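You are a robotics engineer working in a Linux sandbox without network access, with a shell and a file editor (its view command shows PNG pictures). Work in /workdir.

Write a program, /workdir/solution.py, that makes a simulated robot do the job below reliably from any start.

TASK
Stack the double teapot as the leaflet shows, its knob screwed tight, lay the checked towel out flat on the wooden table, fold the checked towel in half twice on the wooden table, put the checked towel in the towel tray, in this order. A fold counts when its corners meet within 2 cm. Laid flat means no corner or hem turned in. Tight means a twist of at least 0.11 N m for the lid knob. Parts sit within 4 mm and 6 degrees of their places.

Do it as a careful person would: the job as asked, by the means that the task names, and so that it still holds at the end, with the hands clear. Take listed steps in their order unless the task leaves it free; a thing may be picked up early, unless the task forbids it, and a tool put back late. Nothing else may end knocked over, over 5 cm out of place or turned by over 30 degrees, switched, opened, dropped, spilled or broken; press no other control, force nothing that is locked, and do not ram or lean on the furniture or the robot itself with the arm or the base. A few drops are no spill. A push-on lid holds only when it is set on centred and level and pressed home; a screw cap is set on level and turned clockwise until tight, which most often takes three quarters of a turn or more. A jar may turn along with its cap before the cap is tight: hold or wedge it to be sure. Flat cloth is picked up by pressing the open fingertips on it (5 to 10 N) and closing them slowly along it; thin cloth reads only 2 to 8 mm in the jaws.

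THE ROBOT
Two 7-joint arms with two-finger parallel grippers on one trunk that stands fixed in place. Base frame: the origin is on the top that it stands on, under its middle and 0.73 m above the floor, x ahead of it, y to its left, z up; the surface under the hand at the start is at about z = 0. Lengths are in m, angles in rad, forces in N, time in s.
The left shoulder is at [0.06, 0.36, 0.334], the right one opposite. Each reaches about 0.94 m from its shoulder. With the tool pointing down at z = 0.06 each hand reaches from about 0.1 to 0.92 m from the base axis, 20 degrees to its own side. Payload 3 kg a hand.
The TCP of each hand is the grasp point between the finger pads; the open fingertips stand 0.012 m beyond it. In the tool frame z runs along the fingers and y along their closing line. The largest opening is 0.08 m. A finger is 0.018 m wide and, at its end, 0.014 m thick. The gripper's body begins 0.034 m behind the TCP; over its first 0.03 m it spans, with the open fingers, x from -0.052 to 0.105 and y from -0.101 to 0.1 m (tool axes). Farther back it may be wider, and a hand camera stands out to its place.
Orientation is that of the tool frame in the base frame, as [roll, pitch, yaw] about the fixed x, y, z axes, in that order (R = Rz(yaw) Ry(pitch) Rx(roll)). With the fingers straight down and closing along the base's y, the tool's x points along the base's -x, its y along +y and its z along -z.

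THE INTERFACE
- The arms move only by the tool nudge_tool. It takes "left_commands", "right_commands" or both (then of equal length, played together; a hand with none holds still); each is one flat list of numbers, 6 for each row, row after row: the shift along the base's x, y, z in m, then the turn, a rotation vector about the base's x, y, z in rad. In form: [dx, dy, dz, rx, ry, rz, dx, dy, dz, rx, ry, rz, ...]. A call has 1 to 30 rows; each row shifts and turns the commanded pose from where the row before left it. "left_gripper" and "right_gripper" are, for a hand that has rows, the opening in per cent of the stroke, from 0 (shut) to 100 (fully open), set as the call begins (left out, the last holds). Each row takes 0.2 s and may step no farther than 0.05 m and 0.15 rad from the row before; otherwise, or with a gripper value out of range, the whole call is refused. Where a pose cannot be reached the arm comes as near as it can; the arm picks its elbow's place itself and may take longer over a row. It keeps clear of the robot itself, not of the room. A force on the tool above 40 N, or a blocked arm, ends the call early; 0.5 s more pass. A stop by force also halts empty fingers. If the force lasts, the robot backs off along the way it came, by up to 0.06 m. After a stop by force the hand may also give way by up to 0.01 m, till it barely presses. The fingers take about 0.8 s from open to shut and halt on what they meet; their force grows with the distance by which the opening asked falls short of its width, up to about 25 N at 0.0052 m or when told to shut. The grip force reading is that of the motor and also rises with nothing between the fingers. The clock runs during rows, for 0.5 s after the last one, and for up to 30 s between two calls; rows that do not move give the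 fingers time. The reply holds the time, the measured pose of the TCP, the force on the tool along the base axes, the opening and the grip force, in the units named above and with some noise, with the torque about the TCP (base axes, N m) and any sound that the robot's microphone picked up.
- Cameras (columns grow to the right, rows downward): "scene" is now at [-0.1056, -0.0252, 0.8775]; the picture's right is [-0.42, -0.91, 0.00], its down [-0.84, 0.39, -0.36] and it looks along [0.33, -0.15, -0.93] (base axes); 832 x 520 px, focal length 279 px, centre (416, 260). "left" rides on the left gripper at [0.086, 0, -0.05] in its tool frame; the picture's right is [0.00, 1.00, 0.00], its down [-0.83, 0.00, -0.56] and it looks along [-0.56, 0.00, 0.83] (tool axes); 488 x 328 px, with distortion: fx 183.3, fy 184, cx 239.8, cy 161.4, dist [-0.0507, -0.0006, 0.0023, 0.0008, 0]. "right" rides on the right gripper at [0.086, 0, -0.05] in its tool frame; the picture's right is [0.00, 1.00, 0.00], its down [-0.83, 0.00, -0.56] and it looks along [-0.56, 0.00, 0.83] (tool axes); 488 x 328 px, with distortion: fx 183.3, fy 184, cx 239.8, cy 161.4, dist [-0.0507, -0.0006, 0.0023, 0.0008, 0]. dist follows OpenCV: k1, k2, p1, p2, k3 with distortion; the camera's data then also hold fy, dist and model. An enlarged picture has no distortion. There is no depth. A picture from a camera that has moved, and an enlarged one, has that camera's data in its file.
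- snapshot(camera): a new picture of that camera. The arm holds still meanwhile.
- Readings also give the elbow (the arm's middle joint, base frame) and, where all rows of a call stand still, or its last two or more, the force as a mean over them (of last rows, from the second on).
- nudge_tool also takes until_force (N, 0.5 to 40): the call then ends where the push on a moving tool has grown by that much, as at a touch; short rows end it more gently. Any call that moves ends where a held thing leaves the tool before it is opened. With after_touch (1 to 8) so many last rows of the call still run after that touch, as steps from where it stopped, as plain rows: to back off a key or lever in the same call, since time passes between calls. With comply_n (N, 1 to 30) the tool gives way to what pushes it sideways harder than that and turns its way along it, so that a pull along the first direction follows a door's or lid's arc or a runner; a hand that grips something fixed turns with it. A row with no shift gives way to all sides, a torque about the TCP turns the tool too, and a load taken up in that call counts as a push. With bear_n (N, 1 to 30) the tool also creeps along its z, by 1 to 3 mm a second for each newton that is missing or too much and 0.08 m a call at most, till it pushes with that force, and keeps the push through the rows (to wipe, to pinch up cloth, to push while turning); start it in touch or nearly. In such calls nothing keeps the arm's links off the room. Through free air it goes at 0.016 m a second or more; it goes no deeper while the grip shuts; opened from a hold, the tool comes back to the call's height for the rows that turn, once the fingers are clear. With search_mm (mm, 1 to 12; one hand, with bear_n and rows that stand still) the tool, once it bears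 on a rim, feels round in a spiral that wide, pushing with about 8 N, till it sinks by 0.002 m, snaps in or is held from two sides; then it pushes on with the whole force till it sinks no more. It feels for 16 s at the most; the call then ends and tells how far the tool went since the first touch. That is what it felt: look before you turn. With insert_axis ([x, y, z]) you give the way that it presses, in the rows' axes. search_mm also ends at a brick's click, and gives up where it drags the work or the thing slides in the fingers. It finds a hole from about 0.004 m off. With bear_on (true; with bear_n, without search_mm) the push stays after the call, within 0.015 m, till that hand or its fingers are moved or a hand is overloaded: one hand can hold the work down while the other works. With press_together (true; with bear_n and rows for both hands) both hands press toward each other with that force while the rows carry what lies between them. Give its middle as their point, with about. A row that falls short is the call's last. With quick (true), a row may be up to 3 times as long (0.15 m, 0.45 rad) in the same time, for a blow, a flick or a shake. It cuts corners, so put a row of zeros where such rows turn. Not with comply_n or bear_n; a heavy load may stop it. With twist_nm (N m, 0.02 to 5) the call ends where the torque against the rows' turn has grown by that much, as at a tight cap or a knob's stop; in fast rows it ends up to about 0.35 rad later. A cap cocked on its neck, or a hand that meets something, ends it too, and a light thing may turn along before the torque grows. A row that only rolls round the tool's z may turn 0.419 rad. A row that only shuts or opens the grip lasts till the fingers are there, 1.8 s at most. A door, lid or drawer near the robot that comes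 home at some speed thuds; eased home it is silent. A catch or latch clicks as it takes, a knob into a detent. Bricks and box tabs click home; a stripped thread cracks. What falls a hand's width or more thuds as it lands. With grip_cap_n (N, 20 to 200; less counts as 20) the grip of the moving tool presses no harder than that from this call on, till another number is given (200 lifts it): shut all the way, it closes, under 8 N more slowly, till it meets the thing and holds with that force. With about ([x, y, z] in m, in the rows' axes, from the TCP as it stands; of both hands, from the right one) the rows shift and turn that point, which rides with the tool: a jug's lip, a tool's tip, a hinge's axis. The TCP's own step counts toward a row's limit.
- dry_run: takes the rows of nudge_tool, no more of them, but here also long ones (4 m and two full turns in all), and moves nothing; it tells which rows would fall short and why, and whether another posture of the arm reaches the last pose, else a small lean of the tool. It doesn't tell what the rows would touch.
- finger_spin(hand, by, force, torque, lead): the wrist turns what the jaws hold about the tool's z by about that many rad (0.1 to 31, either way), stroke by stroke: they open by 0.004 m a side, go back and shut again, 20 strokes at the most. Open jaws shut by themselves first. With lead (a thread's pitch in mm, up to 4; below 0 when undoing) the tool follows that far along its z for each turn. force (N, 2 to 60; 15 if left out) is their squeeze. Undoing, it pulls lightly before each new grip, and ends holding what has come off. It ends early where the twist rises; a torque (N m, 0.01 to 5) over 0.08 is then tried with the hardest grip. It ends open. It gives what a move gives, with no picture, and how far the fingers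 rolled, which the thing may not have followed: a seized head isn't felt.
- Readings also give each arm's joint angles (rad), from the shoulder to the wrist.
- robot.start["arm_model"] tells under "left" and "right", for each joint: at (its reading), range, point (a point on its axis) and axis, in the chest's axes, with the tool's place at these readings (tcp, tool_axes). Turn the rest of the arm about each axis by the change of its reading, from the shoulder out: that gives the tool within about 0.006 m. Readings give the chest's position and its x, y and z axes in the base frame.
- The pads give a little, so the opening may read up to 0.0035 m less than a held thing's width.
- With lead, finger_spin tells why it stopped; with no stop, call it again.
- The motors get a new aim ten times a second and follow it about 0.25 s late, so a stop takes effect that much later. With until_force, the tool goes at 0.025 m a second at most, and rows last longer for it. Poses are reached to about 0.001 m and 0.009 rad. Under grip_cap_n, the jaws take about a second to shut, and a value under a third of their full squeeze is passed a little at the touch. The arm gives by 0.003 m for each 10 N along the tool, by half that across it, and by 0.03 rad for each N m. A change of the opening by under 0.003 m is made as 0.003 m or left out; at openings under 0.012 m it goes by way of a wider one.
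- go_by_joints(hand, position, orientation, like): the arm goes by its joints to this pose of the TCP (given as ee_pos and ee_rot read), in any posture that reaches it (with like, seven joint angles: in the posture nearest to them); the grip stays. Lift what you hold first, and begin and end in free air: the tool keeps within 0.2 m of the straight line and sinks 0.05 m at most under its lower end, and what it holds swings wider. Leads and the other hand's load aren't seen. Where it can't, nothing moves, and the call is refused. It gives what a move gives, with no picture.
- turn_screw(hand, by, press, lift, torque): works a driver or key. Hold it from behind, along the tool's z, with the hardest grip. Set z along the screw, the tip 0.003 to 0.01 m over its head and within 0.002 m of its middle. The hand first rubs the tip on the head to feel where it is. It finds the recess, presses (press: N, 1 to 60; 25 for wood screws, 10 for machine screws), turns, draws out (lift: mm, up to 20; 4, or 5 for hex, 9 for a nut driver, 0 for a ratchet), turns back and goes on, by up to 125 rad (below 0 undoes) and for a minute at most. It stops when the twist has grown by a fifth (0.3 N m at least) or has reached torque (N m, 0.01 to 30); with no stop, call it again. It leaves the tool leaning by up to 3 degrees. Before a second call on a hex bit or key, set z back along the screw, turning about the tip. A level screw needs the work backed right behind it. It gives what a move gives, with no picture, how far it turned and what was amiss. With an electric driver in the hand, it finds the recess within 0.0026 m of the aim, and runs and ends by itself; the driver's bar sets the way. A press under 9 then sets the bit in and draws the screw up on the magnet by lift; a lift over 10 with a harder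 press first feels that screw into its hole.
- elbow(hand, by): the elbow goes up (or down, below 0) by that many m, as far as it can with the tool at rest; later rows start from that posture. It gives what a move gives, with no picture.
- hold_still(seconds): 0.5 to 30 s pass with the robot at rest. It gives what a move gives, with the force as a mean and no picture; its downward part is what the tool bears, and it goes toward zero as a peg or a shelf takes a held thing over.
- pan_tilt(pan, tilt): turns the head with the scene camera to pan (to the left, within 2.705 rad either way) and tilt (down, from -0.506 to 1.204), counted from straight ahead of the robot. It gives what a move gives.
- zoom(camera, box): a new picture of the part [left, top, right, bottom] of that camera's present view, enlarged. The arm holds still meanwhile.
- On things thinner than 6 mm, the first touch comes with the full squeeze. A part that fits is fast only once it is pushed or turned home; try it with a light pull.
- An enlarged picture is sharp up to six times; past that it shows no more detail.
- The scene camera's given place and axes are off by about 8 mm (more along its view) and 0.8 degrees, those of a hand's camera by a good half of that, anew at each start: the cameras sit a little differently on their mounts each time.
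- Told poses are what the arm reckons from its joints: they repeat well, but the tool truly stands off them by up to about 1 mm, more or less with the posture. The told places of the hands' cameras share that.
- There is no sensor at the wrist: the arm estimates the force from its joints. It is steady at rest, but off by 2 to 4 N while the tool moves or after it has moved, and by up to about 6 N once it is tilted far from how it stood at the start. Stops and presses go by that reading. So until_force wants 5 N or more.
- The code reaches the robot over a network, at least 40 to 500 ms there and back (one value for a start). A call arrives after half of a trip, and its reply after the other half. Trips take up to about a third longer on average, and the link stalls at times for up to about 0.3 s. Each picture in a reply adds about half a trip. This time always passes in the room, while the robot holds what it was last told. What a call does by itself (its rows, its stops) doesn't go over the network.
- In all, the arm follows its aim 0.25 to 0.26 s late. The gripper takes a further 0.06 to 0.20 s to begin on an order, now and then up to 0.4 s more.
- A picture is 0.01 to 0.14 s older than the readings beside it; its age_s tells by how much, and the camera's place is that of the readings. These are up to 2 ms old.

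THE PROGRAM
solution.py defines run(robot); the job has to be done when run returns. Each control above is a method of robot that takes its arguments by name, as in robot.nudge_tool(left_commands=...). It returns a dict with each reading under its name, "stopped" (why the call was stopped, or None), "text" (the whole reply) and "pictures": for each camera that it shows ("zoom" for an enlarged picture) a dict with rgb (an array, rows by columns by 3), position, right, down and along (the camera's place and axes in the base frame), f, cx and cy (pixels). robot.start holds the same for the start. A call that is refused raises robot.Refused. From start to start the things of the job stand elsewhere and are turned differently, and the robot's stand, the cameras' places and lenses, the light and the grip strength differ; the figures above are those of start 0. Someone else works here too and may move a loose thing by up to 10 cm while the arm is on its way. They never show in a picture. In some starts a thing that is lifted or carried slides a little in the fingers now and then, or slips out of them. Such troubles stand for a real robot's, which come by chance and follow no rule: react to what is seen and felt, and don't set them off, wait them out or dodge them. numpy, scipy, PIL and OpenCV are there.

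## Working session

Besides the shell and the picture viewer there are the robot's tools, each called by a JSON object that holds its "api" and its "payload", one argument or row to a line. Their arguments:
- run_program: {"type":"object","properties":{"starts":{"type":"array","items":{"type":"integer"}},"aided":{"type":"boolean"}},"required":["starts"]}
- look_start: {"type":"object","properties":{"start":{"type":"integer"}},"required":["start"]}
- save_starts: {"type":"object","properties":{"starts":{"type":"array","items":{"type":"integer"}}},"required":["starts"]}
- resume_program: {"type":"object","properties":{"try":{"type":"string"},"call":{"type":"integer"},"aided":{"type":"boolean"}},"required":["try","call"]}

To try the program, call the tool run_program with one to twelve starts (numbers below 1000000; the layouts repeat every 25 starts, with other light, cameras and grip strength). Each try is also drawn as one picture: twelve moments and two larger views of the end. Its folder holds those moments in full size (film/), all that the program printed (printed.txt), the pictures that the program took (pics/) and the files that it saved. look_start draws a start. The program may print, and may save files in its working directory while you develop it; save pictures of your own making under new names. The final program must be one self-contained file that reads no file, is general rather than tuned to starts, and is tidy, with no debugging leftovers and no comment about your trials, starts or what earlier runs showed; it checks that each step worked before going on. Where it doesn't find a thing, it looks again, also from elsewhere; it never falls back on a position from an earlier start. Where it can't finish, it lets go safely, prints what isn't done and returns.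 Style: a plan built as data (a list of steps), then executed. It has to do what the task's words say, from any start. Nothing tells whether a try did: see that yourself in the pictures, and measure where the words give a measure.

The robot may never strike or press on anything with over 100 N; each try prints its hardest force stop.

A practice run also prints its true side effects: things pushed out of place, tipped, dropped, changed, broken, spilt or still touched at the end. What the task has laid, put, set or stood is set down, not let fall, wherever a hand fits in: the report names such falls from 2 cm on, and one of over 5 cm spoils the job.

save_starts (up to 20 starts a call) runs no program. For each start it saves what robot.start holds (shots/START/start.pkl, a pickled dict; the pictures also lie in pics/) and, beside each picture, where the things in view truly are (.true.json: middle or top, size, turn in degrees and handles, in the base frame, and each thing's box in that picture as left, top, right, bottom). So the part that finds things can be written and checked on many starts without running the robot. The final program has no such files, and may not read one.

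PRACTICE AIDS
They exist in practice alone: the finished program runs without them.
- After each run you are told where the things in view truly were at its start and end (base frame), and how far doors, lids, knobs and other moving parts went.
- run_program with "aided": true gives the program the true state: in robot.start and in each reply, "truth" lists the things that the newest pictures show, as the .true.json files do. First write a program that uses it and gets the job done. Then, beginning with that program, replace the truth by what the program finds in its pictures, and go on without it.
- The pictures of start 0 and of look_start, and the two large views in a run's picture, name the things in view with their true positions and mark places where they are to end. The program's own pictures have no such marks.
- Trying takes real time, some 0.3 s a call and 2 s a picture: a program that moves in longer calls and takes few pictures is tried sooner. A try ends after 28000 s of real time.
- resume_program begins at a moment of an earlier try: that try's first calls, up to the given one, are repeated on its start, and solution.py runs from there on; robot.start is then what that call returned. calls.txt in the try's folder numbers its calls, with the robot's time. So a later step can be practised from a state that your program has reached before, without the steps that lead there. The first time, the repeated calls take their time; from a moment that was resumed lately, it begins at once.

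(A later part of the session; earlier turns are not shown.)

```bash
cd /workdir && cat src/h_survey.py src/i_grasp.py src/j_teapot.py
```

```text
# ---------------------------------------------------------------- looking for the things

PARTS = [TEAPOT, LID, STRAINER, KNOB, COLLAR]
LOOKALIKES = [KNOB, COLLAR]
SURE = 0.33
PARKED = Pose(np.array([0.48, 0.51, 0.2]), tool_rot(rad(200)))
# Poses from which the kettle's rim shows how the camera sits: yaw from the arm's direction, height, shift in the tool's x and y.
RIM_VIEWS = [(225, 0.29, -0.06, 0), (320, 0.21, -0.02, 0.03), (225, 0.17, 0, -0.02), (115, 0.21, -0.01, 0.03)]


def overhead(scene, point, height=0.44):
    """A pose of the right hand from which its camera looks nearly straight down on the point."""
    out = scene.table.out
    return within_reach(scene.right, Pose(at_height(point - 0.03 * out, height), tool_rot(scene.table.facing + np.pi, unit(-UP - 0.2 * out))))


def go_over(scene, point, height):
    scene.travel(scene.right, overhead(scene, point, height), gap=STROKE)
    scene.right.unwind()


def look_at_patch(scene, middle, along=0.185, out=0.125):
    return look(scene.right, at_height(middle, 0) + box([-along, -out, 0], [along, out, 0]) @ [scene.table.along, scene.table.out, UP])


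def hide_thing(views, kind, pose):
    for view, hull in itertools.product(views, kind.hulls):
        view.hide(carry(pose, hull))


def spot_kettle(scene):
    """A wide view of the table, and about where the kettle is in it."""
    arm = scene.right
    for azimuth in rad([15, -15, 45]):
        lookout = Pose(at_height(arm.shoulder + 0.5 * heading(azimuth), 0.47), tool_rot(azimuth + rad(190), unit(-UP - 0.2 * heading(azimuth))))
        scene.rig.follow({hand: [within_reach(hand, Pose(at_height(hand.pose.p, max(hand.pose.p[2], 0.38)), hand.pose.R)), goal]
                          for hand, goal in ((arm, lookout), (scene.left, PARKED))}, gap=STROKE)
        view = look(arm)
        scene.table = Table([view])
        spots = candidates(KETTLE, [view], scene.table.spots(arm.shoulder, 0.9, 2), 1)
        if spots:
            return view, spots[0]
    raise Trouble("the kettle is not in view")


def calibrate(scene):
    """Measures the kettle's place and the error of the camera's mount from views of the kettle's rim."""
    arm, kettle, rim = scene.right, scene.things[KETTLE], KETTLE.edges[:2]
    views, poses = [], []
    for yaw, height, x, y in RIM_VIEWS:
        R = tool_rot(arm.azimuth(kettle.p) + rad(yaw))
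        scene.travel(arm, within_reach(arm, Pose(at_height(kettle.p, height) + R @ [x, y, 0], R)))
        views.append(look(arm, ball(kettle.p + UP * KETTLE.height, 0.062)))
        poses.append(fit(KETTLE, [shifted(kettle, UP * z) for z in (-0.008, 0, 0.008)], views[-1:], 0.016, 0.003, LEVEL)[1])

    def errors(x, found, size):
        pose = shifted(kettle, np.r_[x[6:], 0])
        return np.concatenate([robust_misfit(pose, view.remount(x[:6]), f, size) for view, f in zip(views, found)] + [x[:3] / 0.004, x[3:6] / 0.008])

    x = np.r_[arm.mount, 0, 0]
    for size in (3.0, 0.8, 0.6):
        found = [matches(rim, pose, view, 0.0008) for pose, view in zip(poses, views)]
        x = least_squares(errors, x, args=(found, size), x_scale=0.001).x
        errors(x, found, size)
        poses = [shifted(kettle, np.r_[x[6:], 0])] * len(views)
    if min(quality(rim, poses[0], [view]) for view in views) < 0.45:
        raise Trouble("the views of the kettle do not agree")
    arm.mount, scene.things[KETTLE] = x[:6], poses[0]


def survey(scene):
    """Finds the table's edge, the board, the leaflet, the tray, the kettle and the loose parts."""
    arm = scene.right
    scene.things.clear()
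    wide, spot = spot_kettle(scene)
    out, along = scene.table.out, scene.table.along
    middle = spot + 0.05 * along + 0.07 * out
    arm.go(overhead(scene, middle))
    whole = look_at_patch(scene, middle, 0.4, 0.26)
    tiles = [look_at_patch(scene, middle + 0.17 * i * along + 0.11 * j * out) for i in (-1, 1) for j in (-1, 1)]
    found = detect(KETTLE, [whole], scene.table.spots(middle, 0.4))
    if not found or found[0][0] < SURE:
        raise Trouble("the kettle is not in view")
    kettle = found[0][1]
    scene.things[KETTLE] = Pose(at_height(kettle.p + UP * 0.1 @ kettle.R.T, BOARD_TOP), np.eye(3))
    score, leaflet = find_leaflet([wide, whole], kettle.p + 0.14 * along - 0.22 * out, scene.table.facing)
    scene.leaflet = leaflet if score > 0.7 else None
    calibrate(scene)
    for view in [wide, whole] + tiles:
        view.remount(arm.mount)
    scene.table, scene.tray = Table([wide, whole]), find_tray([wide])
    scene.board = find_board([whole], scene.things[KETTLE], scene.table.facing)
    scene.things[KETTLE] = with_limbs(KETTLE, scene.things[KETTLE], tiles)[1]
    hide_thing(tiles, KETTLE, scene.things[KETTLE])
    for kind in PARTS:
        found = detect(kind, tiles, scene.table.spots(middle, 0.5))
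        if found and found[0][0] > 0.4:
            scene.things[kind] = with_limbs(kind, found[0][1], tiles)[1] if kind.limbs else found[0][1]
            hide_thing(tiles, kind, scene.things[kind])
    for kind in PARTS:
        if kind not in scene.things:
            seek(scene, kind, middle, tiles)


def close_views(scene, kind, pose):
    """Two pictures of a thing from close by, taken where nothing hides it; none if there is no such place."""
    arm, middle = scene.right, carry(pose, kind.centre)
    if arm.winding > 1.2:
        go_over(scene, middle, 0.38)
    points, options = scene.obstacles(without=[kind]), []
    above = points[points[:, 2] > middle[2]].tolist() + [-UP]
    for lean, rises in ((0, (0.1, 0.15)), (15, (0.1, 0.15, 0.2)), (30, (0.12, 0.18, 0.25))):
        for yaw, rise in itertools.product(rad(np.arange(0, 360, 20)), rises):
            R = tool_rot(yaw, leaning(heading(arm.azimuth(middle)), rad(lean)))
            pair = [within_reach(arm, Pose(middle + R @ [-0.02, side, -rise - kind.height / 2], R)) for side in (-0.045, 0.045)]
            if not all(arm.reaches(tool) and hand_pixels(tool, middle[None])[0, 1] < 195 for tool in pair):
                continue
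            room = min(scene.room(arm, tool, STROKE, points) for tool in pair)
            sight = min(segment_distance(np.array(above), middle, carry(tool, HAND_CAMERA.p)).min() for tool in pair) - kind.radius
            if room > 0.012:
                options.append((60 * min(sight, 0.005) - 0.3 * abs(arm.roll(pair[0]) - arm.roll(arm.pose)) - 6 * rise, pair))
        if options:
            break
    views = []
    for tool in sorted(best(options)[0][1] if options else [], key=lambda tool: norm(tool.p - arm.pose.p)):
        scene.travel(arm, tool, gap=STROKE)
        views.append(look(arm, ball(middle, norm(kind.solid - kind.centre).max() + 0.015)))
    return views


def measure(kind, middle, views):
    """The score and the pose of a thing whose middle is near a point."""
    guesses = [kind.resting(middle, axis) for axis in kind.axes]
    if middle[2] > 0.09:
        guesses = [shifted(guess, middle - carry(guess, kind.centre)) for guess in guesses]
    return fit(kind, guesses, views, 0.012, thorough=True)


def inspect(scene, kind, pose):
    """Measures a thing that should be near the pose; tells whether it is there. If its lookalike is, the two swap places."""
    views, middle = close_views(scene, kind, pose), carry(pose, kind.centre)
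    scene.things.pop(kind, None)
    kinds = LOOKALIKES if kind in LOOKALIKES and middle[2] < 0.09 and COLLAR not in scene.stacked else [kind]
    score, pose, found = best([measure(other, middle, views) + (other,) for other in kinds])[0] if views else (0.0, pose, kind)
    if score > SURE:
        if found in scene.things:
            scene.things[kind] = scene.things[found]
        scene.things[found] = with_limbs(found, pose, views)[1] if found.limbs else pose
    return score > SURE and found is kind


def seek(scene, kind, near, views=()):
    """Looks for a loose part, first near a point and then from other places over the table."""
    scene.things.pop(kind, None)
    out, along, kettle = scene.table.out, scene.table.along, scene.things[KETTLE].p
    places = [near, near + 0.12 * along] + [kettle + a * along + b * out for a, b in ((0.2, 0.12), (-0.15, 0.12), (0.2, -0.1), (-0.15, -0.1), (-0.45, 0))]
    for place in [None] * bool(views) + places:
        if place is not None:
            go_over(scene, place, 0.36)
            views = [look_at_patch(scene, place, 0.21, 0.15)]
            for other, pose in scene.things.items():
                hide_thing(views, other, pose)
        for score, pose in detect(kind, views, scene.table.spots(near, 0.9))[:2]:
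            if score > 0.15 and inspect(scene, kind, pose):
                return
    raise Trouble("the %s is nowhere to be seen" % kind.name)


def locate(scene, kind):
    """The pose of a loose part as it is now."""
    last = scene.things.get(kind, scene.things[KETTLE])
    if not any(kind in scene.things and inspect(scene, kind, scene.things[kind]) for _ in LOOKALIKES):
        seek(scene, kind, last.p)
    return scene.things[kind]


# ---------------------------------------------------------------- taking and setting down the teapot's parts

# touch: height on the part at which the fingers take it; base: what it goes on; rise: its foot above that of its base;
# leans: angles between the hand and its axis at which it is held well enough to be stacked.
Handling = namedtuple("Handling", "touch width base rise leans")
ALL_LEANS = (0, 10, 20, 35, 45, 55, 67, 80, 90, 100, 110)
HANDLING = {TEAPOT: Handling(0.073, 0.060, KETTLE, 0.092, ALL_LEANS[:3]), STRAINER: Handling(0.050, 0.059, TEAPOT, 0.037, ALL_LEANS[:3]),
            LID: Handling(0.030, 0.004, STRAINER, 0.048, ALL_LEANS[:3]), COLLAR: Handling(0.006, 0.0285, LID, 0.022, ALL_LEANS[:1]),
            KNOB: Handling(0.012, 0.025, LID, 0.032, ALL_LEANS[:2])}
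Load = namedtuple("Load", "kind pose")


def opening(kind):
    return min(STROKE, max(HANDLING[kind].width + 0.018, 0.03))


def backed_off(kind, tool):
    """The tool drawn back till the fingers are clear of the part."""
    return shifted(tool, -tool.R[:, 2] * (kind.height - HANDLING[kind].touch + 0.022))


def holds(arm):
    if arm.load is not None and abs(arm.gap - HANDLING[arm.load.kind].width + 0.0005) > 0.0025 + 0.03 * arm.gap:
        arm.load = None
    return arm.load is not None


def crowding(scene, kind, tool, points):
    """The cost of working at a pose: 0 with room to spare, infinite where the arm cannot."""
    arm = scene.right
    poses = [tool, backed_off(kind, tool)]
    if not all(arm.reaches(pose) for pose in poses):
        return np.inf
    room = min(scene.room(arm, pose, opening(kind), points) for pose in poses)
    return np.inf if room < -0.001 else 150 * max(0.014 - room, 0) + 5 * (room < 0.002)


def choose_grasp(scene, kind, pose, things, leans=(), onward=lambda load: 0):
    """The cheapest way to take a part from among these things, or None; onward tells the cost of what follows."""
    arm, axis = scene.right, pose.R[:, 2]
    beneath = scene.stacked if pose.p[2] > 0.06 else []
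    points = np.vstack([scene.obstacles(things, [kind] + beneath)] + [carry(pose, limb) for limb in kind.hulls[1:] if kind.limbs])
    level = unit(np.cross(UP, axis) + [1e-6, 0, 0])
    options = []
    for spin, lean in itertools.product(rad(np.arange(0, 360, 15)), {rad(way * lean) for lean in leans or HANDLING[kind].leans for way in (1, -1)}):
        closing = turn(axis * spin) @ level
        pointing = turn(closing * lean) @ -axis
        R, deep = np.column_stack([np.cross(closing, pointing), closing, pointing]), abs(lean) > 0.5
        for aside in (0, -0.005, 0.005) if pointing[2] < -0.6 and abs(closing[2]) < 0.45 else ():
            tool = Pose(pose.p + axis * HANDLING[kind].touch + R @ [aside, 0, 0 if deep else -0.007], R)
            awkward = 6 * abs(lean) + 3 * abs(closing[2]) + 2 * (1 + pointing[2]) + 500 * abs(aside)
            options.append((awkward + 0.2 * abs(arm.roll(tool) - arm.roll(arm.pose)), tool, 0.009 if deep else 0.0035))
    cheapest, choice = np.inf, None
    for cost, tool, spare in sorted(options, key=lambda option: option[0]):
        if cost > cheapest:
            break
        lift = max(0.001 - min(scene.headroom(tool, gap)[0] for gap in (opening(kind), HANDLING[kind].width)), 0)
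        if lift < spare:
            tool = shifted(tool, -lift * tool.R[:, 2])
            cost += 400 * lift + crowding(scene, kind, tool, points)
            cost += onward(Load(kind, compose(inverse(tool), pose))) if cost < cheapest else 0
            if cost < cheapest:
                cheapest, choice = cost, tool
    return choice


def choose_setting(scene, load, goals, points):
    """The cost and the tool's pose for the easiest of these poses of the held part."""
    arm = scene.right
    tools = [compose(goal, inverse(load.pose)) for goal in goals]
    costs = [crowding(scene, load.kind, tool, points) + 0.2 * abs(arm.roll(tool) - arm.roll(arm.pose)) + max(abs(arm.roll(tool)) - 2.2, 0) for tool in tools]
    return min(costs), tools[int(np.argmin(costs))]


def spun(pose):
    return [Pose(pose.p, turned(angle) @ pose.R) for angle in rad(np.arange(0, 360, 20))]


def feel_way(arm, goal, beyond=0.0, force=6.0):
    """Moves straight to the goal, and up to beyond past it, till it touches; tells whether it got to the goal."""
    way = unit(goal.p - arm.pose.p)
    for more in (0, 1.5, 3):
        rest = goal.p + beyond * way - arm.pose.p
        arm.nudge(rest, int(norm(rest) / 0.004) + 1, until_force=force + more)
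        if (goal.p - arm.pose.p) @ way < 0.003:
            return True
    return False


def pick(scene, kind, tool):
    """Takes a part and lifts it, after a last look that it is still where it was."""
    arm, pose = scene.right, scene.things[kind]
    scene.travel(arm, backed_off(kind, tool), gap=STROKE)
    views = [look(arm, ball(carry(pose, kind.centre), 1.3 * norm(kind.solid - kind.centre).max()))]
    seen = fit(kind, [pose], views, 0.004, 0, FLAT)[1]
    if quality(kind.edges, seen, views) < 0.27 or norm(seen.p - pose.p) > 0.003:
        found_again, scene.missed_at, seen = norm(pose.p - scene.missed_at) < 0.003, pose.p, pose
        if not found_again:
            raise Trouble("the %s is no longer where it was" % kind.name)
    tool = shifted(tool, seen.p - pose.p)
    arm.go(backed_off(kind, tool), gap=opening(kind))
    if not feel_way(arm, tool, force=9.0):
        raise Trouble("the fingers met something above the " + kind.name)
    arm.set_gap(0)
    local = compose(inverse(arm.pose), seen)
    arm.load = Load(kind, shifted(local, [0, -carry(local, UP * HANDLING[kind].touch)[1], 0]))
    if holds(arm):
        del scene.things[kind]
        arm.go(within_reach(arm, shifted(arm.pose, UP * (0.06 if pose.p[2] > 0.06 else 0.03))), speed=0.1)
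    if not holds(arm):
        scene.things[kind] = pose
        raise Trouble("the fingers missed the " + kind.name)


def release(scene):
    """Lets go of the part where it is and draws the fingers off it."""
    arm, kind = scene.right, scene.right.load.kind
    scene.things[kind], arm.load = compose(arm.pose, arm.load.pose), None
    arm.set_gap(opening(kind))
    arm.go(backed_off(kind, arm.pose), speed=0.1)


def seen_in_hand(scene, view):
    """Corrects the held part's pose in the hand where a picture shows that it has slid or swung."""
    arm, kind = scene.right, scene.right.load.kind
    pose = compose(arm.pose, arm.load.pose)
    unmoved = quality(kind.edges, refine(kind.edges, pose, [view], (0.0002, 0.0002, 0.0001, 0.003, 0.003, 1e-4), (0.001, 0.0006)), [view])
    swung = [about(pose, UP * HANDLING[kind].touch, turn(arm.load.pose.R[1] * angle)) for angle in rad([0, -5, 5, -10, 10, -17, 17])]
    found = fit(kind, swung, [view], 0.006, 0.006, thorough=True)[1]
    if quality(kind.edges, found, [view]) > max(unmoved + 0.06, 0.3):
        arm.load = Load(kind, compose(inverse(arm.pose), found))
    hide_thing([view], kind, compose(arm.pose, arm.load.pose))


def free_places(scene, kind, things):
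    """Upright poses on bare, flat wood from which the part is easily taken while these things stand."""
    arm, table = scene.right, scene.table
    spots = GRID[::5, ::5][grown(table.bare, -(kind.radius + 0.02) / CELL)[::5, ::5]]
    spots[:, 2] = BOARD_TOP * (scene.off_board(spots) < 0)
    size = norm(kind.solid[:, :2]).max()
    apart = cKDTree(scene.obstacles(without=[kind])[:, :2]).query(spots[:, :2])[0] - size
    spots = spots[(np.abs(scene.off_board(spots)) > kind.radius + 0.01) & (apart > 0.03) & (spots @ table.out < table.edge - 0.07)]
    kettle, radii = scene.things[KETTLE].p, norm((spots - arm.shoulder)[:, :2])
    behind = (radii > arm.radius(kettle)) & (np.abs(wrap(arm.azimuth(spots) - arm.azimuth(kettle))) < 0.33)
    costs = norm(spots - kettle) + 3 * np.maximum(np.abs(radii - 0.52) - 0.12, 0) + 0.2 * behind
    places = (Pose(spot, np.eye(3)) for spot in spots[np.argsort(costs)][:150:2])
    return list(itertools.islice((place for place in places if choose_grasp(scene, kind, place, things, (0,))), 8))


def set_down(scene, goals):
    """Sets the held part down at the easiest of these poses."""
    arm, kind = scene.right, scene.right.load.kind
    cost, tool = choose_setting(scene, arm.load, goals, scene.obstacles())
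    if np.isinf(cost):
        raise Trouble("no room to set the %s down" % kind.name)
    scene.travel(arm, shifted(tool, UP * 0.02))
    feel_way(arm, tool, 0.006)
    release(scene)


def let_go(scene):
    """Sets down what is still held."""
    if holds(scene.right):
        set_down(scene, [goal for place in free_places(scene, scene.right.load.kind, scene.things) for goal in spun(place)])


def set_aside(scene, kind, things, hemmed_in=False):
    """Moves a part to a handy place, upright if the hand can do that in one go, else turned so that it can next time.
    If it cannot be taken at all, its nearest neighbour is moved."""
    pose, points = scene.things[kind], scene.obstacles(without=[kind])
    places = free_places(scene, kind, things)
    upright = [goal for place in places for goal in spun(place)]
    lying = []
    for place, aside in itertools.product(places, (0, -0.8, 0.8)):
        R = turned(scene.right.azimuth(place.p) + np.pi + aside - bearing(pose.R[:, 2])) @ pose.R
        lying.append(Pose(at_height(place.p - R @ kind.centre, place.p[2] - (kind.solid @ R[2]).min()), R))
    for goals in (upright, lying) if places else ():
        costs = {}

        def onward(load):
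            key = tuple(load.pose.R[:, 2].round(2))
            if key not in costs:
                costs[key] = choose_setting(scene, load, goals, points)[0]
            return costs[key]

        tool = choose_grasp(scene, kind, pose, scene.things, ALL_LEANS, onward)
        if tool is not None:
            pick(scene, kind, tool)
            return set_down(scene, goals)
    others = [other for other in scene.things if other is not kind and other not in scene.stacked and norm(scene.things[other].p - pose.p) < 0.2]
    if hemmed_in or not others:
        raise Trouble("no way to take the " + kind.name)
    neighbour = min(others, key=lambda other: norm(scene.things[other].p - pose.p) - other.radius)
    locate(scene, neighbour)
    return set_aside(scene, neighbour, things, True)


# ---------------------------------------------------------------- the teapot

SCREW_STROKE, ROLL_START = 5.2, -3.3
GIVE = 0.00046
STUD_FOOT = 0.217


def seat_of(kind, things):
    """The pose that a part is to have in the stack."""
    base = HANDLING[kind].base
    mouth = carry(things[base], UP * base.height)
    return Pose(mouth + UP * (HANDLING[kind].rise - base.height), turned(bearing(things[KETTLE].R[:, 0])))


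def settings(scene, kind):
    seat = seat_of(kind, scene.things)
    return [seat] if kind.limbs else spun(seat)


def finished_stack(scene):
    """The things as they will stand when all is stacked."""
    things = dict(scene.things)
    for kind in HANDLING:
        things[kind] = things[kind] if kind in scene.stacked else seat_of(kind, things)
    return things


def clear_the_way(scene):
    """Moves the parts that the growing stack would put out of the arm's reach."""
    stack = finished_stack(scene)
    for index, kind in list(enumerate(HANDLING))[1:]:
        things = dict(scene.things)
        things.update({earlier: stack[earlier] for earlier in list(HANDLING)[:index]})

        def blocked():
            return choose_grasp(scene, kind, scene.things[kind], things) is None

        if kind not in scene.things or tilt_of(scene.things[kind]) > rad(35) or blocked():
            for _ in range(4):
                locate(scene, kind)
                if not blocked():
                    break
                set_aside(scene, kind, things)


def fetch(scene, kind):
    """Takes a part in such a way that it can be put in its place."""
    for _ in range(3):
        pose, points = locate(scene, kind), scene.obstacles(without=scene.stacked + [kind])
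        goals = settings(scene, kind)[::3]
        tool = choose_grasp(scene, kind, pose, scene.things, onward=lambda load: choose_setting(scene, load, goals, points)[0])
        if tool is not None:
            return pick(scene, kind, tool)
        set_aside(scene, kind, scene.things)
    raise Trouble("no way to take the " + kind.name)


def find_stack_again(scene):
    """Looks from higher up for the stack, which is not where it was."""
    arm, top = scene.right, scene.stacked[-1]
    pose = scene.things[top]
    scene.travel(arm, within_reach(arm, Pose(carry(pose, UP * (top.height + 0.2)) - 0.09 * arm.pose.R[:, 0], arm.pose.R)))
    view = look(arm, ball(carry(pose, top.centre), 0.17))
    if arm.load is not None:
        hide_thing([view], arm.load.kind, compose(arm.pose, arm.load.pose))
    score, found = fit(top, [scan(top.edges, pose, [view], 0.004, 0.12, 0)[1]], [view], 0.005, 0, FLAT)
    if score < 0.25:
        raise Trouble("the %s is not in view" % top.name)
    for kind in scene.stacked:
        scene.things[kind] = shifted(scene.things[kind], found.p - pose.p)
    if top.limbs:
        scene.things[top] = with_limbs(top, found, [view])[1]


def line_up(scene, kind):
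    """Brings the held part over its place, measuring both in one picture; gives the tool's pose with the part seated."""
    arm, base = scene.right, HANDLING[kind].base
    for attempt in range(3):
        cost, tool = choose_setting(scene, arm.load, settings(scene, kind), scene.obstacles(without=scene.stacked))
        if np.isinf(cost):
            raise Trouble("the %s cannot be brought to its place as it is held" % kind.name)
        hover = UP * (base.height - HANDLING[kind].rise + 0.012)
        scene.travel(arm, shifted(tool, hover - 1.1 * kind.radius * unit(at_height(tool.R[:, 0], 0))))
        if not holds(arm):
            raise Trouble("the %s has left the fingers" % kind.name)
        held = compose(arm.pose, arm.load.pose)
        view = look(arm, np.vstack([tube(carry(held, kind.hulls[0]), 7), carry(scene.things[base], base.edges[1][1] * [1.2, 1.2, 1])]))
        seen_in_hand(scene, view)
        score, found = fit(base, [scene.things[base]], [view], 0.005, 0, FLAT)
        if score > SURE:
            scene.things[base] = found
            held, seat = compose(arm.pose, arm.load.pose), seat_of(kind, scene.things)
            R = seat.R if kind.limbs else swing(held.R[:, 2], UP) @ held.R
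            tool = compose(Pose(seat.p, R), inverse(arm.load.pose))
            arm.go(shifted(tool, hover), speed=0.1)
            arm.go(shifted(tool, hover - UP * 0.006))
            return tool
        find_stack_again(scene)
    raise Trouble("the %s is not clearly seen" % base.name)


def stack(scene, kind):
    """Puts a part in its place in the stack and checks that it sits there."""
    arm = scene.right
    if not holds(arm):
        fetch(scene, kind)
    for _ in range(2):
        seated = line_up(scene, kind)
        if feel_way(arm, seated, 0.005):
            break
        arm.go(shifted(arm.pose, UP * 0.025), speed=0.1)
    else:
        let_go(scene)
        raise Trouble("the %s does not go into its place" % kind.name)
    release(scene)
    if not inspect(scene, kind, scene.things[kind]):
        raise Trouble("the %s is not on the stack" % kind.name)
    pose, seat = scene.things[kind], seat_of(kind, scene.things)
    off = carry(pose, kind.centre) - carry(seat, kind.centre)
    askew = norm(rotvec(pose.R @ seat.R.T)) if kind.limbs else tilt_of(pose)
    if norm(off[:2]) > 0.0035 or abs(off[2]) > 0.0035 or askew > rad(5 if kind.radius > 0.02 else 9):
        raise Trouble("the %s does not sit right" % kind.name)
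    scene.stacked.append(kind)


def screw_knob(scene):
    """Screws the knob down while pressing on it, which keeps the lid from turning along, and tries whether it is tight."""
    arm = scene.right
    stud = at_height(carry(scene.things[KNOB], KNOB.centre) + carry(scene.things[LID], UP * LID.height), 0) / 2 + UP * STUD_FOOT

    def stroke(height, press, angle, **options):
        back = arm.reading("joint angles")[6] - (ROLL_START if angle > 2 else min(0.0, arm.reading("joint angles")[6]))
        arm.set_gap(0.038)
        arm.go(Pose(stud + UP * height, tool_rot(tool_yaw(arm.pose.R))))
        arm.nudge(0 * UP, int(back / 0.4) + 1, back)
        if abs(arm.set_gap(0) - HANDLING[KNOB].width) > 0.004:
            raise Trouble("the knob is not between the fingers")
        arm.nudge(-UP * GIVE * press, 2 + (press > 12), rest=int(press > 12))
        tight = arm.nudge(-UP * 0.0001 * angle, int(angle / (0.38 if angle > 2 else 0.12)) + 1, -angle, **options)
        arm.go(Pose(stud + UP * height, arm.pose.R), speed=0.02)
        return tight

    scene.travel(arm, Pose(stud + UP * 0.045, tool_rot(tool_yaw(arm.pose.R))), gap=0.038)
    for strokes in (5, 2, 2):
        for _ in range(strokes):
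            stroke(0.019, 10, SCREW_STROKE)
        stroke(0.0135, 26, 1.2)
        if stroke(0.0135, 22, 0.5, twist_nm=0.13):
            break
    else:
        raise Trouble("the knob does not get tight")
    arm.set_gap(0.045)
    arm.go(shifted(arm.pose, UP * 0.05), speed=0.1)
```

```bash
cd /workdir && cat src/a_geom.py src/b_arm.py src/g_scene.py; for s in 121 123 120; do echo == $s; head -c 1500 runs/175_start$s/log.txt; done
```

```text
import contextlib
import itertools
from collections import namedtuple

import cv2
import numpy as np
from scipy.ndimage import gaussian_filter1d, minimum_filter1d
from scipy.optimize import least_squares
from scipy.spatial import cKDTree
from scipy.spatial.transform import Rotation

# ---------------------------------------------------------------- geometry

UP = np.array([0.0, 0.0, 1.0])
Pose = namedtuple("Pose", "p R")
rad = np.radians


class Trouble(Exception):
    """A step did not work out and may be tried again."""


class Undone(Trouble):
    """What an earlier step achieved no longer holds."""


def norm(v):
    return np.linalg.norm(v, axis=-1)


def unit(v):
    v = np.asarray(v, float)
    return v / np.maximum(norm(v), 1e-12)[..., None]


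def wrap(angle):
    return (angle + np.pi) % (2 * np.pi) - np.pi


def heading(angle):
    angle = np.asarray(angle, float)
    return np.stack([np.cos(angle), np.sin(angle), 0 * angle], -1)


def bearing(v):
    return np.arctan2(v[..., 1], v[..., 0])


def at_height(p, z):
    return np.array([p[0], p[1], z])


def level(v):
    return unit(at_height(v, 0))


def leaning(direction, angle):
    return np.sin(angle) * direction - np.cos(angle) * UP


def turn(rotvec):
    return Rotation.from_rotvec(rotvec).as_matrix()


def turned(angle):
    return turn(UP * angle)


def rotvec(R):
    return Rotation.from_matrix(R).as_rotvec()


def angle_between(a, b):
    return np.arctan2(norm(np.cross(a, b)), np.dot(a, b))


def swing(a, b):
    """The least rotation that takes direction a to direction b."""
    return turn(unit(np.cross(a, b)) * angle_between(a, b))


def tool_rot(yaw, pointing=-UP):
    """Tool axes with the camera side toward yaw, leaned so that the fingers point as given."""
    c, s = np.cos(yaw), np.sin(yaw)
    return swing(-UP, pointing) @ np.array([[c, s, 0], [s, -c, 0], [0, 0, -1.0]])


def tool_yaw(R):
    return bearing(swing(R[:, 2], -UP) @ R[:, 0])


def compose(a, b):
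    return Pose(a.p + a.R @ b.p, a.R @ b.R)


def inverse(a):
    return Pose(-a.R.T @ a.p, a.R.T)


def shifted(pose, by):
    return Pose(pose.p + by, pose.R)


def about(pose, pivot, R):
    """The pose turned about a point, with both the point and the turn given in its own frame."""
    return compose(pose, Pose(pivot - R @ pivot, R))


def carry(pose, points):
    return pose.p + np.asarray(points) @ pose.R.T


# ---------------------------------------------------------------- arms

UPPER_ARM, FOREARM, WRIST_BACK, WRIST_SIDE = 0.3266, 0.3928, 0.207, 0.088
STROKE = 0.08


class Rig:
    """The robot with its latest readings."""

    def __init__(self, robot):
        self.robot = robot
        self.state = dict(robot.start)
        self.left, self.right = Arm(self, "left", rad(135)), Arm(self, "right", rad(225))

    def call(self, control, **arguments):
        reply = getattr(self.robot, control)(**arguments)
        self.state.update(reply)
        return reply

    def play(self, rows, gap=None, **options):
        """Plays rows, given by arm. Tells whether a stop that was asked for ended them."""
        count = len(next(iter(rows.values())))
        for part in np.array_split(np.arange(count), (count + 29) // 30):
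            arguments = dict(options)
            for arm, own in rows.items():
                arguments[arm.name + "_commands"] = np.asarray(own, float)[part].ravel().tolist()
                if gap is not None:
                    arguments[arm.name + "_gripper"] = float(np.clip(100 * gap / STROKE, 0, 100))
            stopped = self.call("nudge_tool", **arguments)["stopped"]
            if stopped and ("as was asked" in stopped or "by the amount" in stopped):
                return True
            if stopped:
                raise Trouble(stopped)
        return False

    def follow(self, paths, speed=0.22, **options):
        """Moves arms together through their poses, easing in and out at each."""
        rows = {arm: [] for arm in paths}
        last = {arm: arm.pose for arm in paths}
        for goals in zip(*paths.values()):
            legs = {arm: arm.leg(last[arm], goal) for arm, goal in zip(paths, goals)}
            for arm, own in paced(legs, speed).items():
                rows[arm] += own
            last = dict(zip(paths, goals))
        self.play(rows, **options)
        for arm, goal in last.items():
            if norm(arm.pose.p - goal.p) > 0.015:
                raise Trouble("the %s arm falls short" % arm.name)

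    def allows(self, paths):
        """Asks the robot whether its arms could go through these poses."""
        rows = {arm.name + "_commands": np.ravel([row_between(a, b) for a, b in zip([arm.pose] + poses, poses)]).tolist()
                for arm, poses in paths.items()}
        return not any("fall short" in key for key in self.robot.dry_run(**rows))


def row_between(a, b):
    return np.r_[b.p - a.p, rotvec(b.R @ a.R.T)]


def paced(legs, speed):
    """Rows for legs (functions from 0..1 to poses) that start and end slowly."""
    effort = 0.0
    for leg in legs.values():
        poses = [leg(u) for u in np.linspace(0, 1, 9)]
        steps = np.array([row_between(a, b) for a, b in zip(poses, poses[1:])])
        effort = max(effort, 8 * norm(steps[:, :3]).max() / (0.2 * speed), 8 * norm(steps[:, 3:]).max() / 0.14)
    for count in itertools.count(1):
        shares = np.minimum(0.5 * np.minimum(np.arange(1, count + 1), np.arange(count, 0, -1)), 1.0)
        if shares.sum() >= effort:
            break
    marks = np.r_[0, np.cumsum(shares) / shares.sum()]
    poses = {arm: [leg(u) for u in marks] for arm, leg in legs.items()}
    return {arm: [row_between(a, b) for a, b in zip(own, own[1:])] for arm, own in poses.items()}


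class Arm:
    def __init__(self, rig, name, middle_yaw):
        self.rig, self.name, self.middle_yaw = rig, name, middle_yaw
        self.shoulder = np.array(rig.state["chest position"]) + rig.state["arm_model"][name]["point"][0]
        self.mount, self.wood, self.load = np.zeros(6), None, None

    def reading(self, key):
        return np.array(self.rig.state[self.name + "_" + key], float)

    @property
    def pose(self):
        return Pose(self.reading("ee_pos"), Rotation.from_euler("xyz", self.reading("ee_rot")).as_matrix())

    @property
    def gap(self):
        return float(self.reading("finger_gap"))

    def azimuth(self, p):
        return bearing(p - self.shoulder)

    def radius(self, p):
        return norm((p - self.shoulder)[:2])

    def roll(self, pose):
        """How far the last joint stands from the middle of its range."""
        return wrap(tool_yaw(pose.R) - self.azimuth(pose.p) - self.middle_yaw)

    def joints(self, pose):
        """Elbow and wrist for a pose, and how far the wrist is from the shoulder."""
        outward = unit(np.cross(pose.R[:, 2], heading(self.azimuth(pose.p) - np.pi / 2))) * -1
        wrist = pose.p - WRIST_BACK * pose.R[:, 2] - WRIST_SIDE * outward
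        span, along = norm(wrist - self.shoulder), unit(wrist - self.shoulder)
        run = min((UPPER_ARM ** 2 - FOREARM ** 2 + span ** 2) / (2 * span), UPPER_ARM)
        rise = np.sqrt(max(UPPER_ARM ** 2 - run ** 2, 0))
        return self.shoulder + run * along + rise * unit(UP - along[2] * along), wrist, span

    def strain(self, pose):
        """1 where the arm would be stretched too far, -1 where it would be cramped or its elbow swing far back, else 0."""
        elbow, _, span = self.joints(pose)
        return int(span > 0.712) - int(span < 0.215 or (elbow - self.shoulder) @ heading(self.azimuth(pose.p)) < -0.165)

    def reaches(self, pose):
        return not self.strain(pose) and abs(self.roll(pose)) < rad(152)

    def leg(self, a, b):
        """The way between two poses: straight if short, else round the shoulder."""
        start, sweep = self.azimuth(a.p), wrap(self.azimuth(b.p) - self.azimuth(a.p))
        yaw, spin = tool_yaw(a.R), sweep + self.roll(b) - self.roll(a)
        near = min(self.radius(a.p), self.radius(b.p))
        curved = self.radius((a.p + b.p) / 2) < min(near, 0.36) - 0.01

        def pose_at(u):
            p = a.p + u * (b.p - a.p)
            if curved:
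                reach = self.radius(a.p) + u * (self.radius(b.p) - self.radius(a.p))
                p = at_height(self.shoulder + reach * heading(start + u * sweep), p[2])
            return Pose(p, tool_rot(yaw + u * spin, unit((1 - u) * a.R[:, 2] + u * b.R[:, 2])))

        return pose_at

    def go(self, *poses, **options):
        return self.rig.follow({self: poses}, **options)

    def nudge(self, by, count=1, spin=0.0, rest=0, **options):
        rows = [np.r_[np.asarray(by) / count, UP * spin / count]] * count + [np.zeros(6)] * rest
        return self.rig.play({self: rows}, **options)

    @property
    def winding(self):
        return abs(self.reading("joint angles")[2])

    def unwind(self):
        """In free air: brings the elbow back in line with the hand, if it has wandered round."""
        pose, joints, side = self.pose, self.reading("joint angles"), np.sign(-self.shoulder[1])
        if self.winding > 0.6:
            upper = self.joints(pose)[0] - self.shoulder
            joints[[0, 1, 2, 4, 6]] = (side * self.azimuth(pose.p), np.arctan2(upper @ heading(self.azimuth(pose.p)), upper[2]),
                                       0, 0, -np.pi / 4 - side * self.roll(pose))
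            with contextlib.suppress(self.rig.robot.Refused):
                self.rig.call("go_by_joints", hand=self.name, position=pose.p.tolist(), orientation=self.reading("ee_rot").tolist(), like=joints.tolist())

    def set_gap(self, gap):
        self.nudge(0 * UP, gap=gap)
        return self.gap


# ---------------------------------------------------------------- what stands where, and ways round it

def box_distance(points, low, high):
    beyond = np.maximum(low - points, points - high)
    return norm(np.maximum(beyond, 0)) + np.minimum(beyond.max(-1), 0)


def segment_distance(points, a, b):
    share = np.clip((points - a) @ (b - a) / ((b - a) @ (b - a) + 1e-12), 0, 1)
    return norm(points - a - share[:, None] * (b - a))


def within_reach(arm, pose):
    """The pose, drawn toward the shoulder or pushed from it till the arm reaches it."""
    step = -0.008 * arm.strain(pose) * heading(arm.azimuth(pose.p))
    for _ in range(40):
        if not arm.strain(pose):
            break
        pose = shifted(pose, step)
    return pose


class Scene:
    """The robot and all that it knows of the table."""

    def __init__(self, robot):
        self.rig = Rig(robot)
        self.left, self.right = self.arms = self.rig.left, self.rig.right
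        self.table = self.board = self.leaflet = self.tray = self.towel = self.outline = None
        self.things, self.stacked, self.missed_at = {}, [KETTLE], -UP

    def obstacles(self, things=None, without=()):
        """Points on all that stands on the table."""
        things = self.things if things is None else things
        solids = [(pose, kind.solid) for kind, pose in things.items() if kind not in without]
        solids += [(self.leaflet, LEAFLET_SOLID), (self.tray, TRAY_RIM)]
        return np.vstack([-UP] + [carry(pose, points) for pose, points in solids if pose is not None])

    def off_board(self, points):
        """How far points are outside the board's outline."""
        if self.board is None:
            return np.ones(points.shape[:-1])
        return box_distance(carry(inverse(self.board), points)[..., :2], -BOARD_HALF, BOARD_HALF)

    def headroom(self, tool, gap):
        """How far the fingers, and the rest of the hand, are above table and board."""
        corners = carry(tool, np.array([box(*corner) for corner in hand_boxes(gap)]))
        heights = (corners[..., 2] - BOARD_TOP * (self.off_board(corners) < 0.003)).min(1)
        return heights[:4].min(), heights[4:].min()

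    def room(self, arm, tool, gap, points):
        """The least distance from the hand and the arm to the points."""
        elbow, wrist, _ = arm.joints(tool)
        knuckle = tool.p - WRIST_BACK * tool.R[:, 2]
        links = min(segment_distance(points, a, b).min() - radius
                    for a, b, radius in ((knuckle, wrist, 0.068), (wrist, elbow, 0.078), (elbow, arm.shoulder, 0.08)))
        local = carry(inverse(tool), points[norm(points - tool.p) < 0.25])
        hand = box_distance(local[:, None], *hand_boxes(gap).transpose(1, 0, 2)).min(initial=0.1)
        return min(links, hand, wrist[2] - 0.08, self.headroom(tool, gap)[1])

    def travel(self, arm, goal, **options):
        """Moves the arm to the goal by the lowest way that is clear, also for what it holds."""
        points, gap = self.obstacles(), max(arm.gap, options.get("gap", 0))
        tree, ways = cKDTree(points), []

        def room(tool):
            held = 1.0 if arm.load is None else tree.query(carry(compose(tool, arm.load.pose), arm.load.kind.solid))[0].min()
            return min(held, self.room(arm, tool, gap, points))

        start = arm.pose
        if norm(row_between(start, goal)) < 0.004 and abs(options.get("gap", arm.gap) - arm.gap) < 0.003:
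            return
        ends = [(end.p, 0.7 * room(end) - 0.001) for end in (start, goal)]
        for height in (0, 0.12, 0.17, 0.22, 0.27, 0.32, 0.38):
            stops = [within_reach(arm, Pose(at_height(end.p, height), end.R)) for end in (start, goal) if height > end.p[2] + 0.01] + [goal]
            poses = [arm.leg(a, b)(u) for a, b in zip([start] + stops, stops)
                     for u in np.linspace(0, 1, 3 + int(norm(b.p - a.p) / 0.02 + abs(arm.roll(b) - arm.roll(a)) / 0.2))]
            slack = min(room(pose) - min([0.02] + [least + 0.15 * norm(pose.p - p) for p, least in ends]) for pose in poses)
            ways.append((slack, stops))
            if slack >= 0:
                break
        slack, stops = best(ways)[0]
        if slack < -0.012:
            raise Trouble("no clear way for the %s arm" % arm.name)
        arm.go(*stops, **options)


== 121
== 123
58    call 31 in row 1 (right hand): the held thing left the tool; the commanded pose  [] [0.7803, -0.3704, 0.1019]
58 TROUBLE move parts that would  | stopped in row 1 (right hand): the held thing left the tool; the commanded pose is now the c16-31
59    call 32  ['heardd'] [0.78, -0.3704, 0.1022]
143    call 72  ["right(row 3: the arm would meet the robot's body; short by 0.01 m and 0.0 rad)"] [0.0242, 0.0304, 0.1585]
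143 TROUBLE move parts that would  | the right arm falls short c35-72
220    call 110  ["right(row 3: the arm would meet the robot's body; short by 0.01 m and 0.0 rad)"] [0.0241, 0.0306, 0.1586]
220 TROUBLE move parts that would  | the right arm falls short c76-110
301    call 148  ["right(row 3: the arm would meet the robot's body; short by 0.01 m and 0.0 rad)"] [0.0237, 0.0323, 0.1596]
301 TROUBLE move parts that would  | the right arm falls short c114-148
== 120
123    call 58  ["right(row 3: the arm would meet the robot's body; short by 0.01 m and 0.0 rad)"] [0.0267, 0.0403, 0.1605]
123 TROUBLE find the things | the right arm falls short c0-58
143    call 73 in row 13 (right hand): the arm was blocked (forearm on something outsid [] [0.5262, -0.3287, 0.2117]
143 TROUBLE find the things | stopped in row 13 (right hand): the arm was blocked (forearm on something outside); the co c62-73
281    call 147 in row 5 (right hand): the held thing left the tool; the commanded pose  [] [0.6372, -0.4471, 0.2197]
281 TROUBLE set the teapot on the  | stopped in row 5 (right hand): the held thing left the tool; the commanded pose is now the c136-147
532    call 309 in row 2 (right hand): the torque grew by the amount asked; the commande [] [0.5557, -0.3186, 0.2204]
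536 ok find c114 move c136 teapot c174 strainer c195 lid c216 collar c238 knob c260 screw c312
545 ok find c318
564    spike in row 1 (right hand 328
576   pinch l 3.1 (F4 z0.5) r 2.7 (F2 z-0.4)
610   see 0.1134 [290 388 287 395] mis 16 c349 open 1.0 top 0.007 z [1 1]
644   see 0.1128 [290 389 293 396] mis 15 c365 open 0.99 top 0.007 z [1 1]
644   e+0.5
644   e-1.0
672   pinch r 2.7 (F2 z0.3) l 3.1 (F3 z0.1)
697   see 0.0597 [144 406 140 400] mis 22 c389 F1 [-8,12,0] [2,6,0] e413
707   slide [-1,48,0]
711   see 0.0597 [143 396 148 408] mis 19 c397 F1 [-8,11,-6] [2,6,0] e413
743   see 0.0322 [144 202 163 211] mis 7 c416 F2 21 [[-1,17,12],[2,6,1],[0,0,1],[3,18,11]] z21
761   slide [-79,100
```

View /workdir/runs/175_start121/film.png

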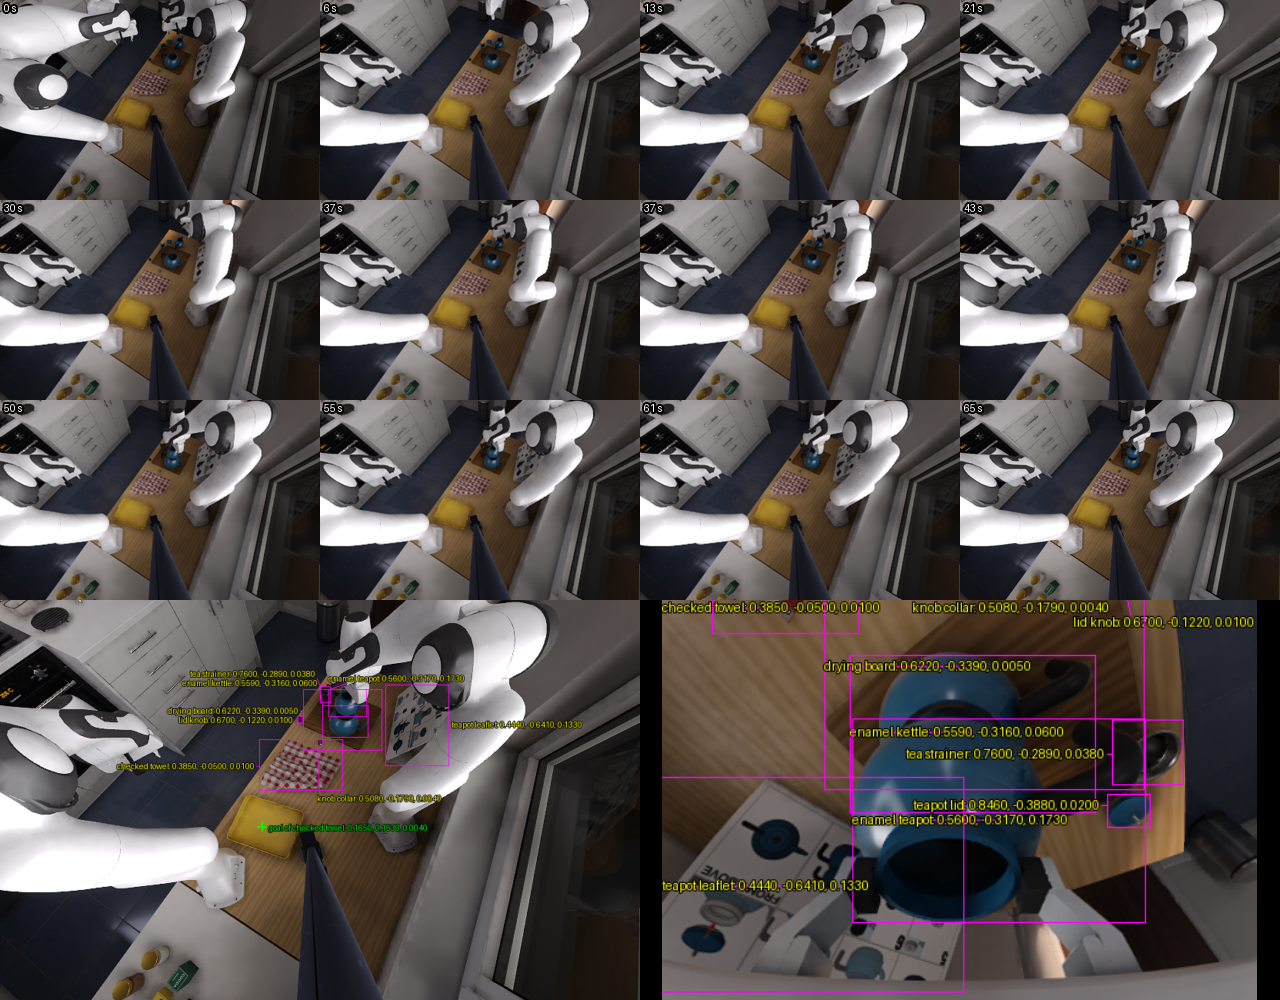

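```bash
cd /workdir && sed -n 24,44p runs/175_start121/calls.txt | cut -c1-260; cat dev/x_w.py | head -120
```

```text
24 40.1 s nudge_tool
25 41.8 s nudge_tool
26 42.9 s nudge_tool
27 47.5 s nudge_tool
28 47.5 s zoom
29 49.7 s nudge_tool
30 50.4 s nudge_tool
31 52.0 s nudge_tool
32 53.1 s nudge_tool
33 54.2 s nudge_tool
34 55.4 s nudge_tool
35 56.6 s nudge_tool
36 56.7 s zoom
37 58.9 s nudge_tool
38 59.7 s nudge_tool
39 61.1 s nudge_tool
40 62.2 s nudge_tool
41 63.4 s nudge_tool
42 64.5 s nudge_tool
import json
_D={}
def rec(sc,label,**k):
    if 'checked towel' not in _TR: return
    T=sc.table; B=np.array([T.along,T.out,UP]).T; f=lambda p:np.round(1000*np.asarray(p)@B,1).tolist()
    _D.setdefault(label,[]).append(dict(C=f(truth()),top=_TR['checked towel']['top_z'],l=f(sc.left.pose.p),r=f(sc.right.pose.p),g=[sc.left.gap,sc.right.gap],c=_N[0],t=sc.rig.state['t'],**{a:f(b) for a,b in k.items()})); json.dump(_D,open('data.json','w'))
def stage(sc,label):
    if label=='stretched' and HANG: C=tiny(sc); log('  stretched',ts(C),sc.left.reading('wrist_force'),sc.right.reading('wrist_force'))
    if label=='doubled' and HANG: C=tiny(sc); log('  hang',ts(C[0]-C[3]),ts(C[1]-C[2]))
    if label not in('held 2','half','end','hung','held 4','in','free'): return
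    if label!='free': sc.right.rig.call('zoom',camera='right',box=[0,0,488,328])
    rec(sc,label)
def seen(sc,corner,b): sc.corner=corner; rec(sc,'seen',corner=corner,beyond=b)
_wrap('look_at_towel',lambda r,sc,*a:rec(sc,'look',quad=r))
def towel_only(robot,*more):
    sc=fake_scene(robot)
    carry_out(sc,[Step('lay',lay_flat,(),2),Step('fold once',fold_once,(),1),Step('fold again',fold_twice,(),1)]+[Step(f.__name__,f,(),1) for f in more])
    return sc
_lies=lies
def lies(sc,form):
    # loose teapot parts lie beside the towel only in towel-only runs
    if form is SPREAD or not LOOSE: return _lies(sc,form)
    m=Outline.misfit; Outline.misfit=lambda *a:0
    try: return _lies(sc,form)
    finally: Outline.misfit=m
LOOSE=True
def _crease(r,sc,hem,other):
    a,b=hem
    if 'checked towel' in _TR:
        C=truth(); k=[norm(C-p).argmin() for p in (a,b)]; u=level(C[k[1]]-C[k[0]]); d=r-C[k].mean(0); log('  e%+.1f'%(1000*d@u*np.sign(u@sc.table.along)))
_wrap('crease_end',_crease)
HANG=1
```

```bash
cd /workdir && cat mx; cat dev/jj; dev/jj 175_start121 27 42 R; ls runs/175_start121 runs/175_start121/pics | head -60; cat runs/175_start121/printed.txt | head
```

```text
#!/bin/bash
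cd /workdir; python dev/gen.py; ./mk dev/x_dbg.py dev/x_state.py dev/x_t.py "$@" dev/x_e.py
#!/usr/bin/env python
# jj RUN_start a b [L|R|LR]: joints and TCP in table coordinates
import sys,numpy as np
st=int(sys.argv[1].split('start')[1])%25; B=np.array([[0,-1,0],[1,0,0],[0,0,1]]) if st in(2,10,16,24) else np.array([[.70711,-.70711,0],[.70711,.70711,0],[0,0,1]]); f=lambda p:str(np.round(1000*B@p).astype(int).tolist()).replace(' ','')
for l in open('/workdir/runs/%s/joints.txt'%sys.argv[1]):
    a=np.array(l.split(),float)
    if int(sys.argv[2])<=a[0]<=int(sys.argv[3]):
        print(int(a[0]),*[h+' '+' '.join('%.1f'%x for x in a[j:j+7])+' '+f(a[p:p+3])+' el'+f(a[e:e+3])+' g%.1f'%(100*a[g]) for h,j,p,e,g in(('L',1,15,21,27),('R',8,18,24,28)) if h in (sys.argv[4:] or ['LR'])[0]])
27 R 0.0 0.1 -0.1 2.3 0.0 0.7 1.3 [668,139,206] el[372,-139,643] g58.8
29 R 0.1 0.0 -0.0 2.4 -0.0 0.7 1.5 [620,168,203] el[359,-138,646] g58.8
30 R 0.1 0.1 -0.0 2.4 -0.0 0.7 1.5 [620,168,197] el[361,-135,645] g58.8
31 R 0.1 0.1 -0.0 2.4 -0.0 0.7 1.5 [621,170,190] el[365,-130,643] g58.8
32 R 0.1 0.1 -0.0 2.4 -0.1 0.7 1.5 [619,170,189] el[365,-130,643] g58.8
33 R 0.1 0.1 -0.0 2.4 -0.1 0.7 1.5 [620,169,189] el[365,-130,643] g58.8
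34 R 0.1 0.0 -0.0 2.4 -0.1 0.7 1.5 [620,169,214] el[356,-142,648] g58.8
35 R 0.1 0.1 -0.1 2.3 -0.0 0.7 1.4 [670,136,204] el[373,-138,643] g58.8
37 R 0.1 0.0 -0.0 2.4 -0.0 0.7 1.5 [619,168,204] el[359,-138,646] g58.8
38 R 0.1 0.1 -0.0 2.4 -0.0 0.7 1.5 [620,169,197] el[362,-134,645] g58.8
39 R 0.1 0.1 -0.0 2.4 -0.0 0.7 1.5 [621,168,190] el[365,-130,643] g58.8
40 R 0.1 0.1 -0.0 2.4 -0.0 0.7 1.5 [620,169,189] el[365,-130,643] g58.8
41 R 0.1 0.1 -0.0 2.4 -0.0 0.7 1.5 [621,168,190] el[365,-130,643] g58.8
42 R 0.1 0.0 -0.0 2.4 -0.0 0.7 1.5 [620,168,214] el[355,-143,648] g58.8
runs/175_start121:
calls.txt
film
film.png
joints.txt
log.txt
mount.json
pics
printed.txt
solution.py

runs/175_start121/pics:
000_left.json
000_left.png
000_right.json
000_right.png
000_scene.json
000_scene.png
002_zoom.json
002_zoom.png
005_zoom.json
005_zoom.png
006_zoom.json
006_zoom.png
007_zoom.json
007_zoom.png
008_zoom.json
008_zoom.png
009_zoom.json
009_zoom.png
011_zoom.json
011_zoom.png
014_zoom.json
014_zoom.png
016_zoom.json
016_zoom.png
019_zoom.json
019_zoom.png
022_zoom.json
022_zoom.png
024_zoom.json
024_zoom.png
027_zoom.json
027_zoom.png
034_zoom.json
034_zoom.png
044_zoom.json
044_zoom.png
Traceback (most recent call last):
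  File "solution.py", line 2306, in run
    try: _run(robot)
         ~~~~^^^^^^^
  File "solution.py", line 2114, in run
    left = carry_out(scene, PLAN)
```

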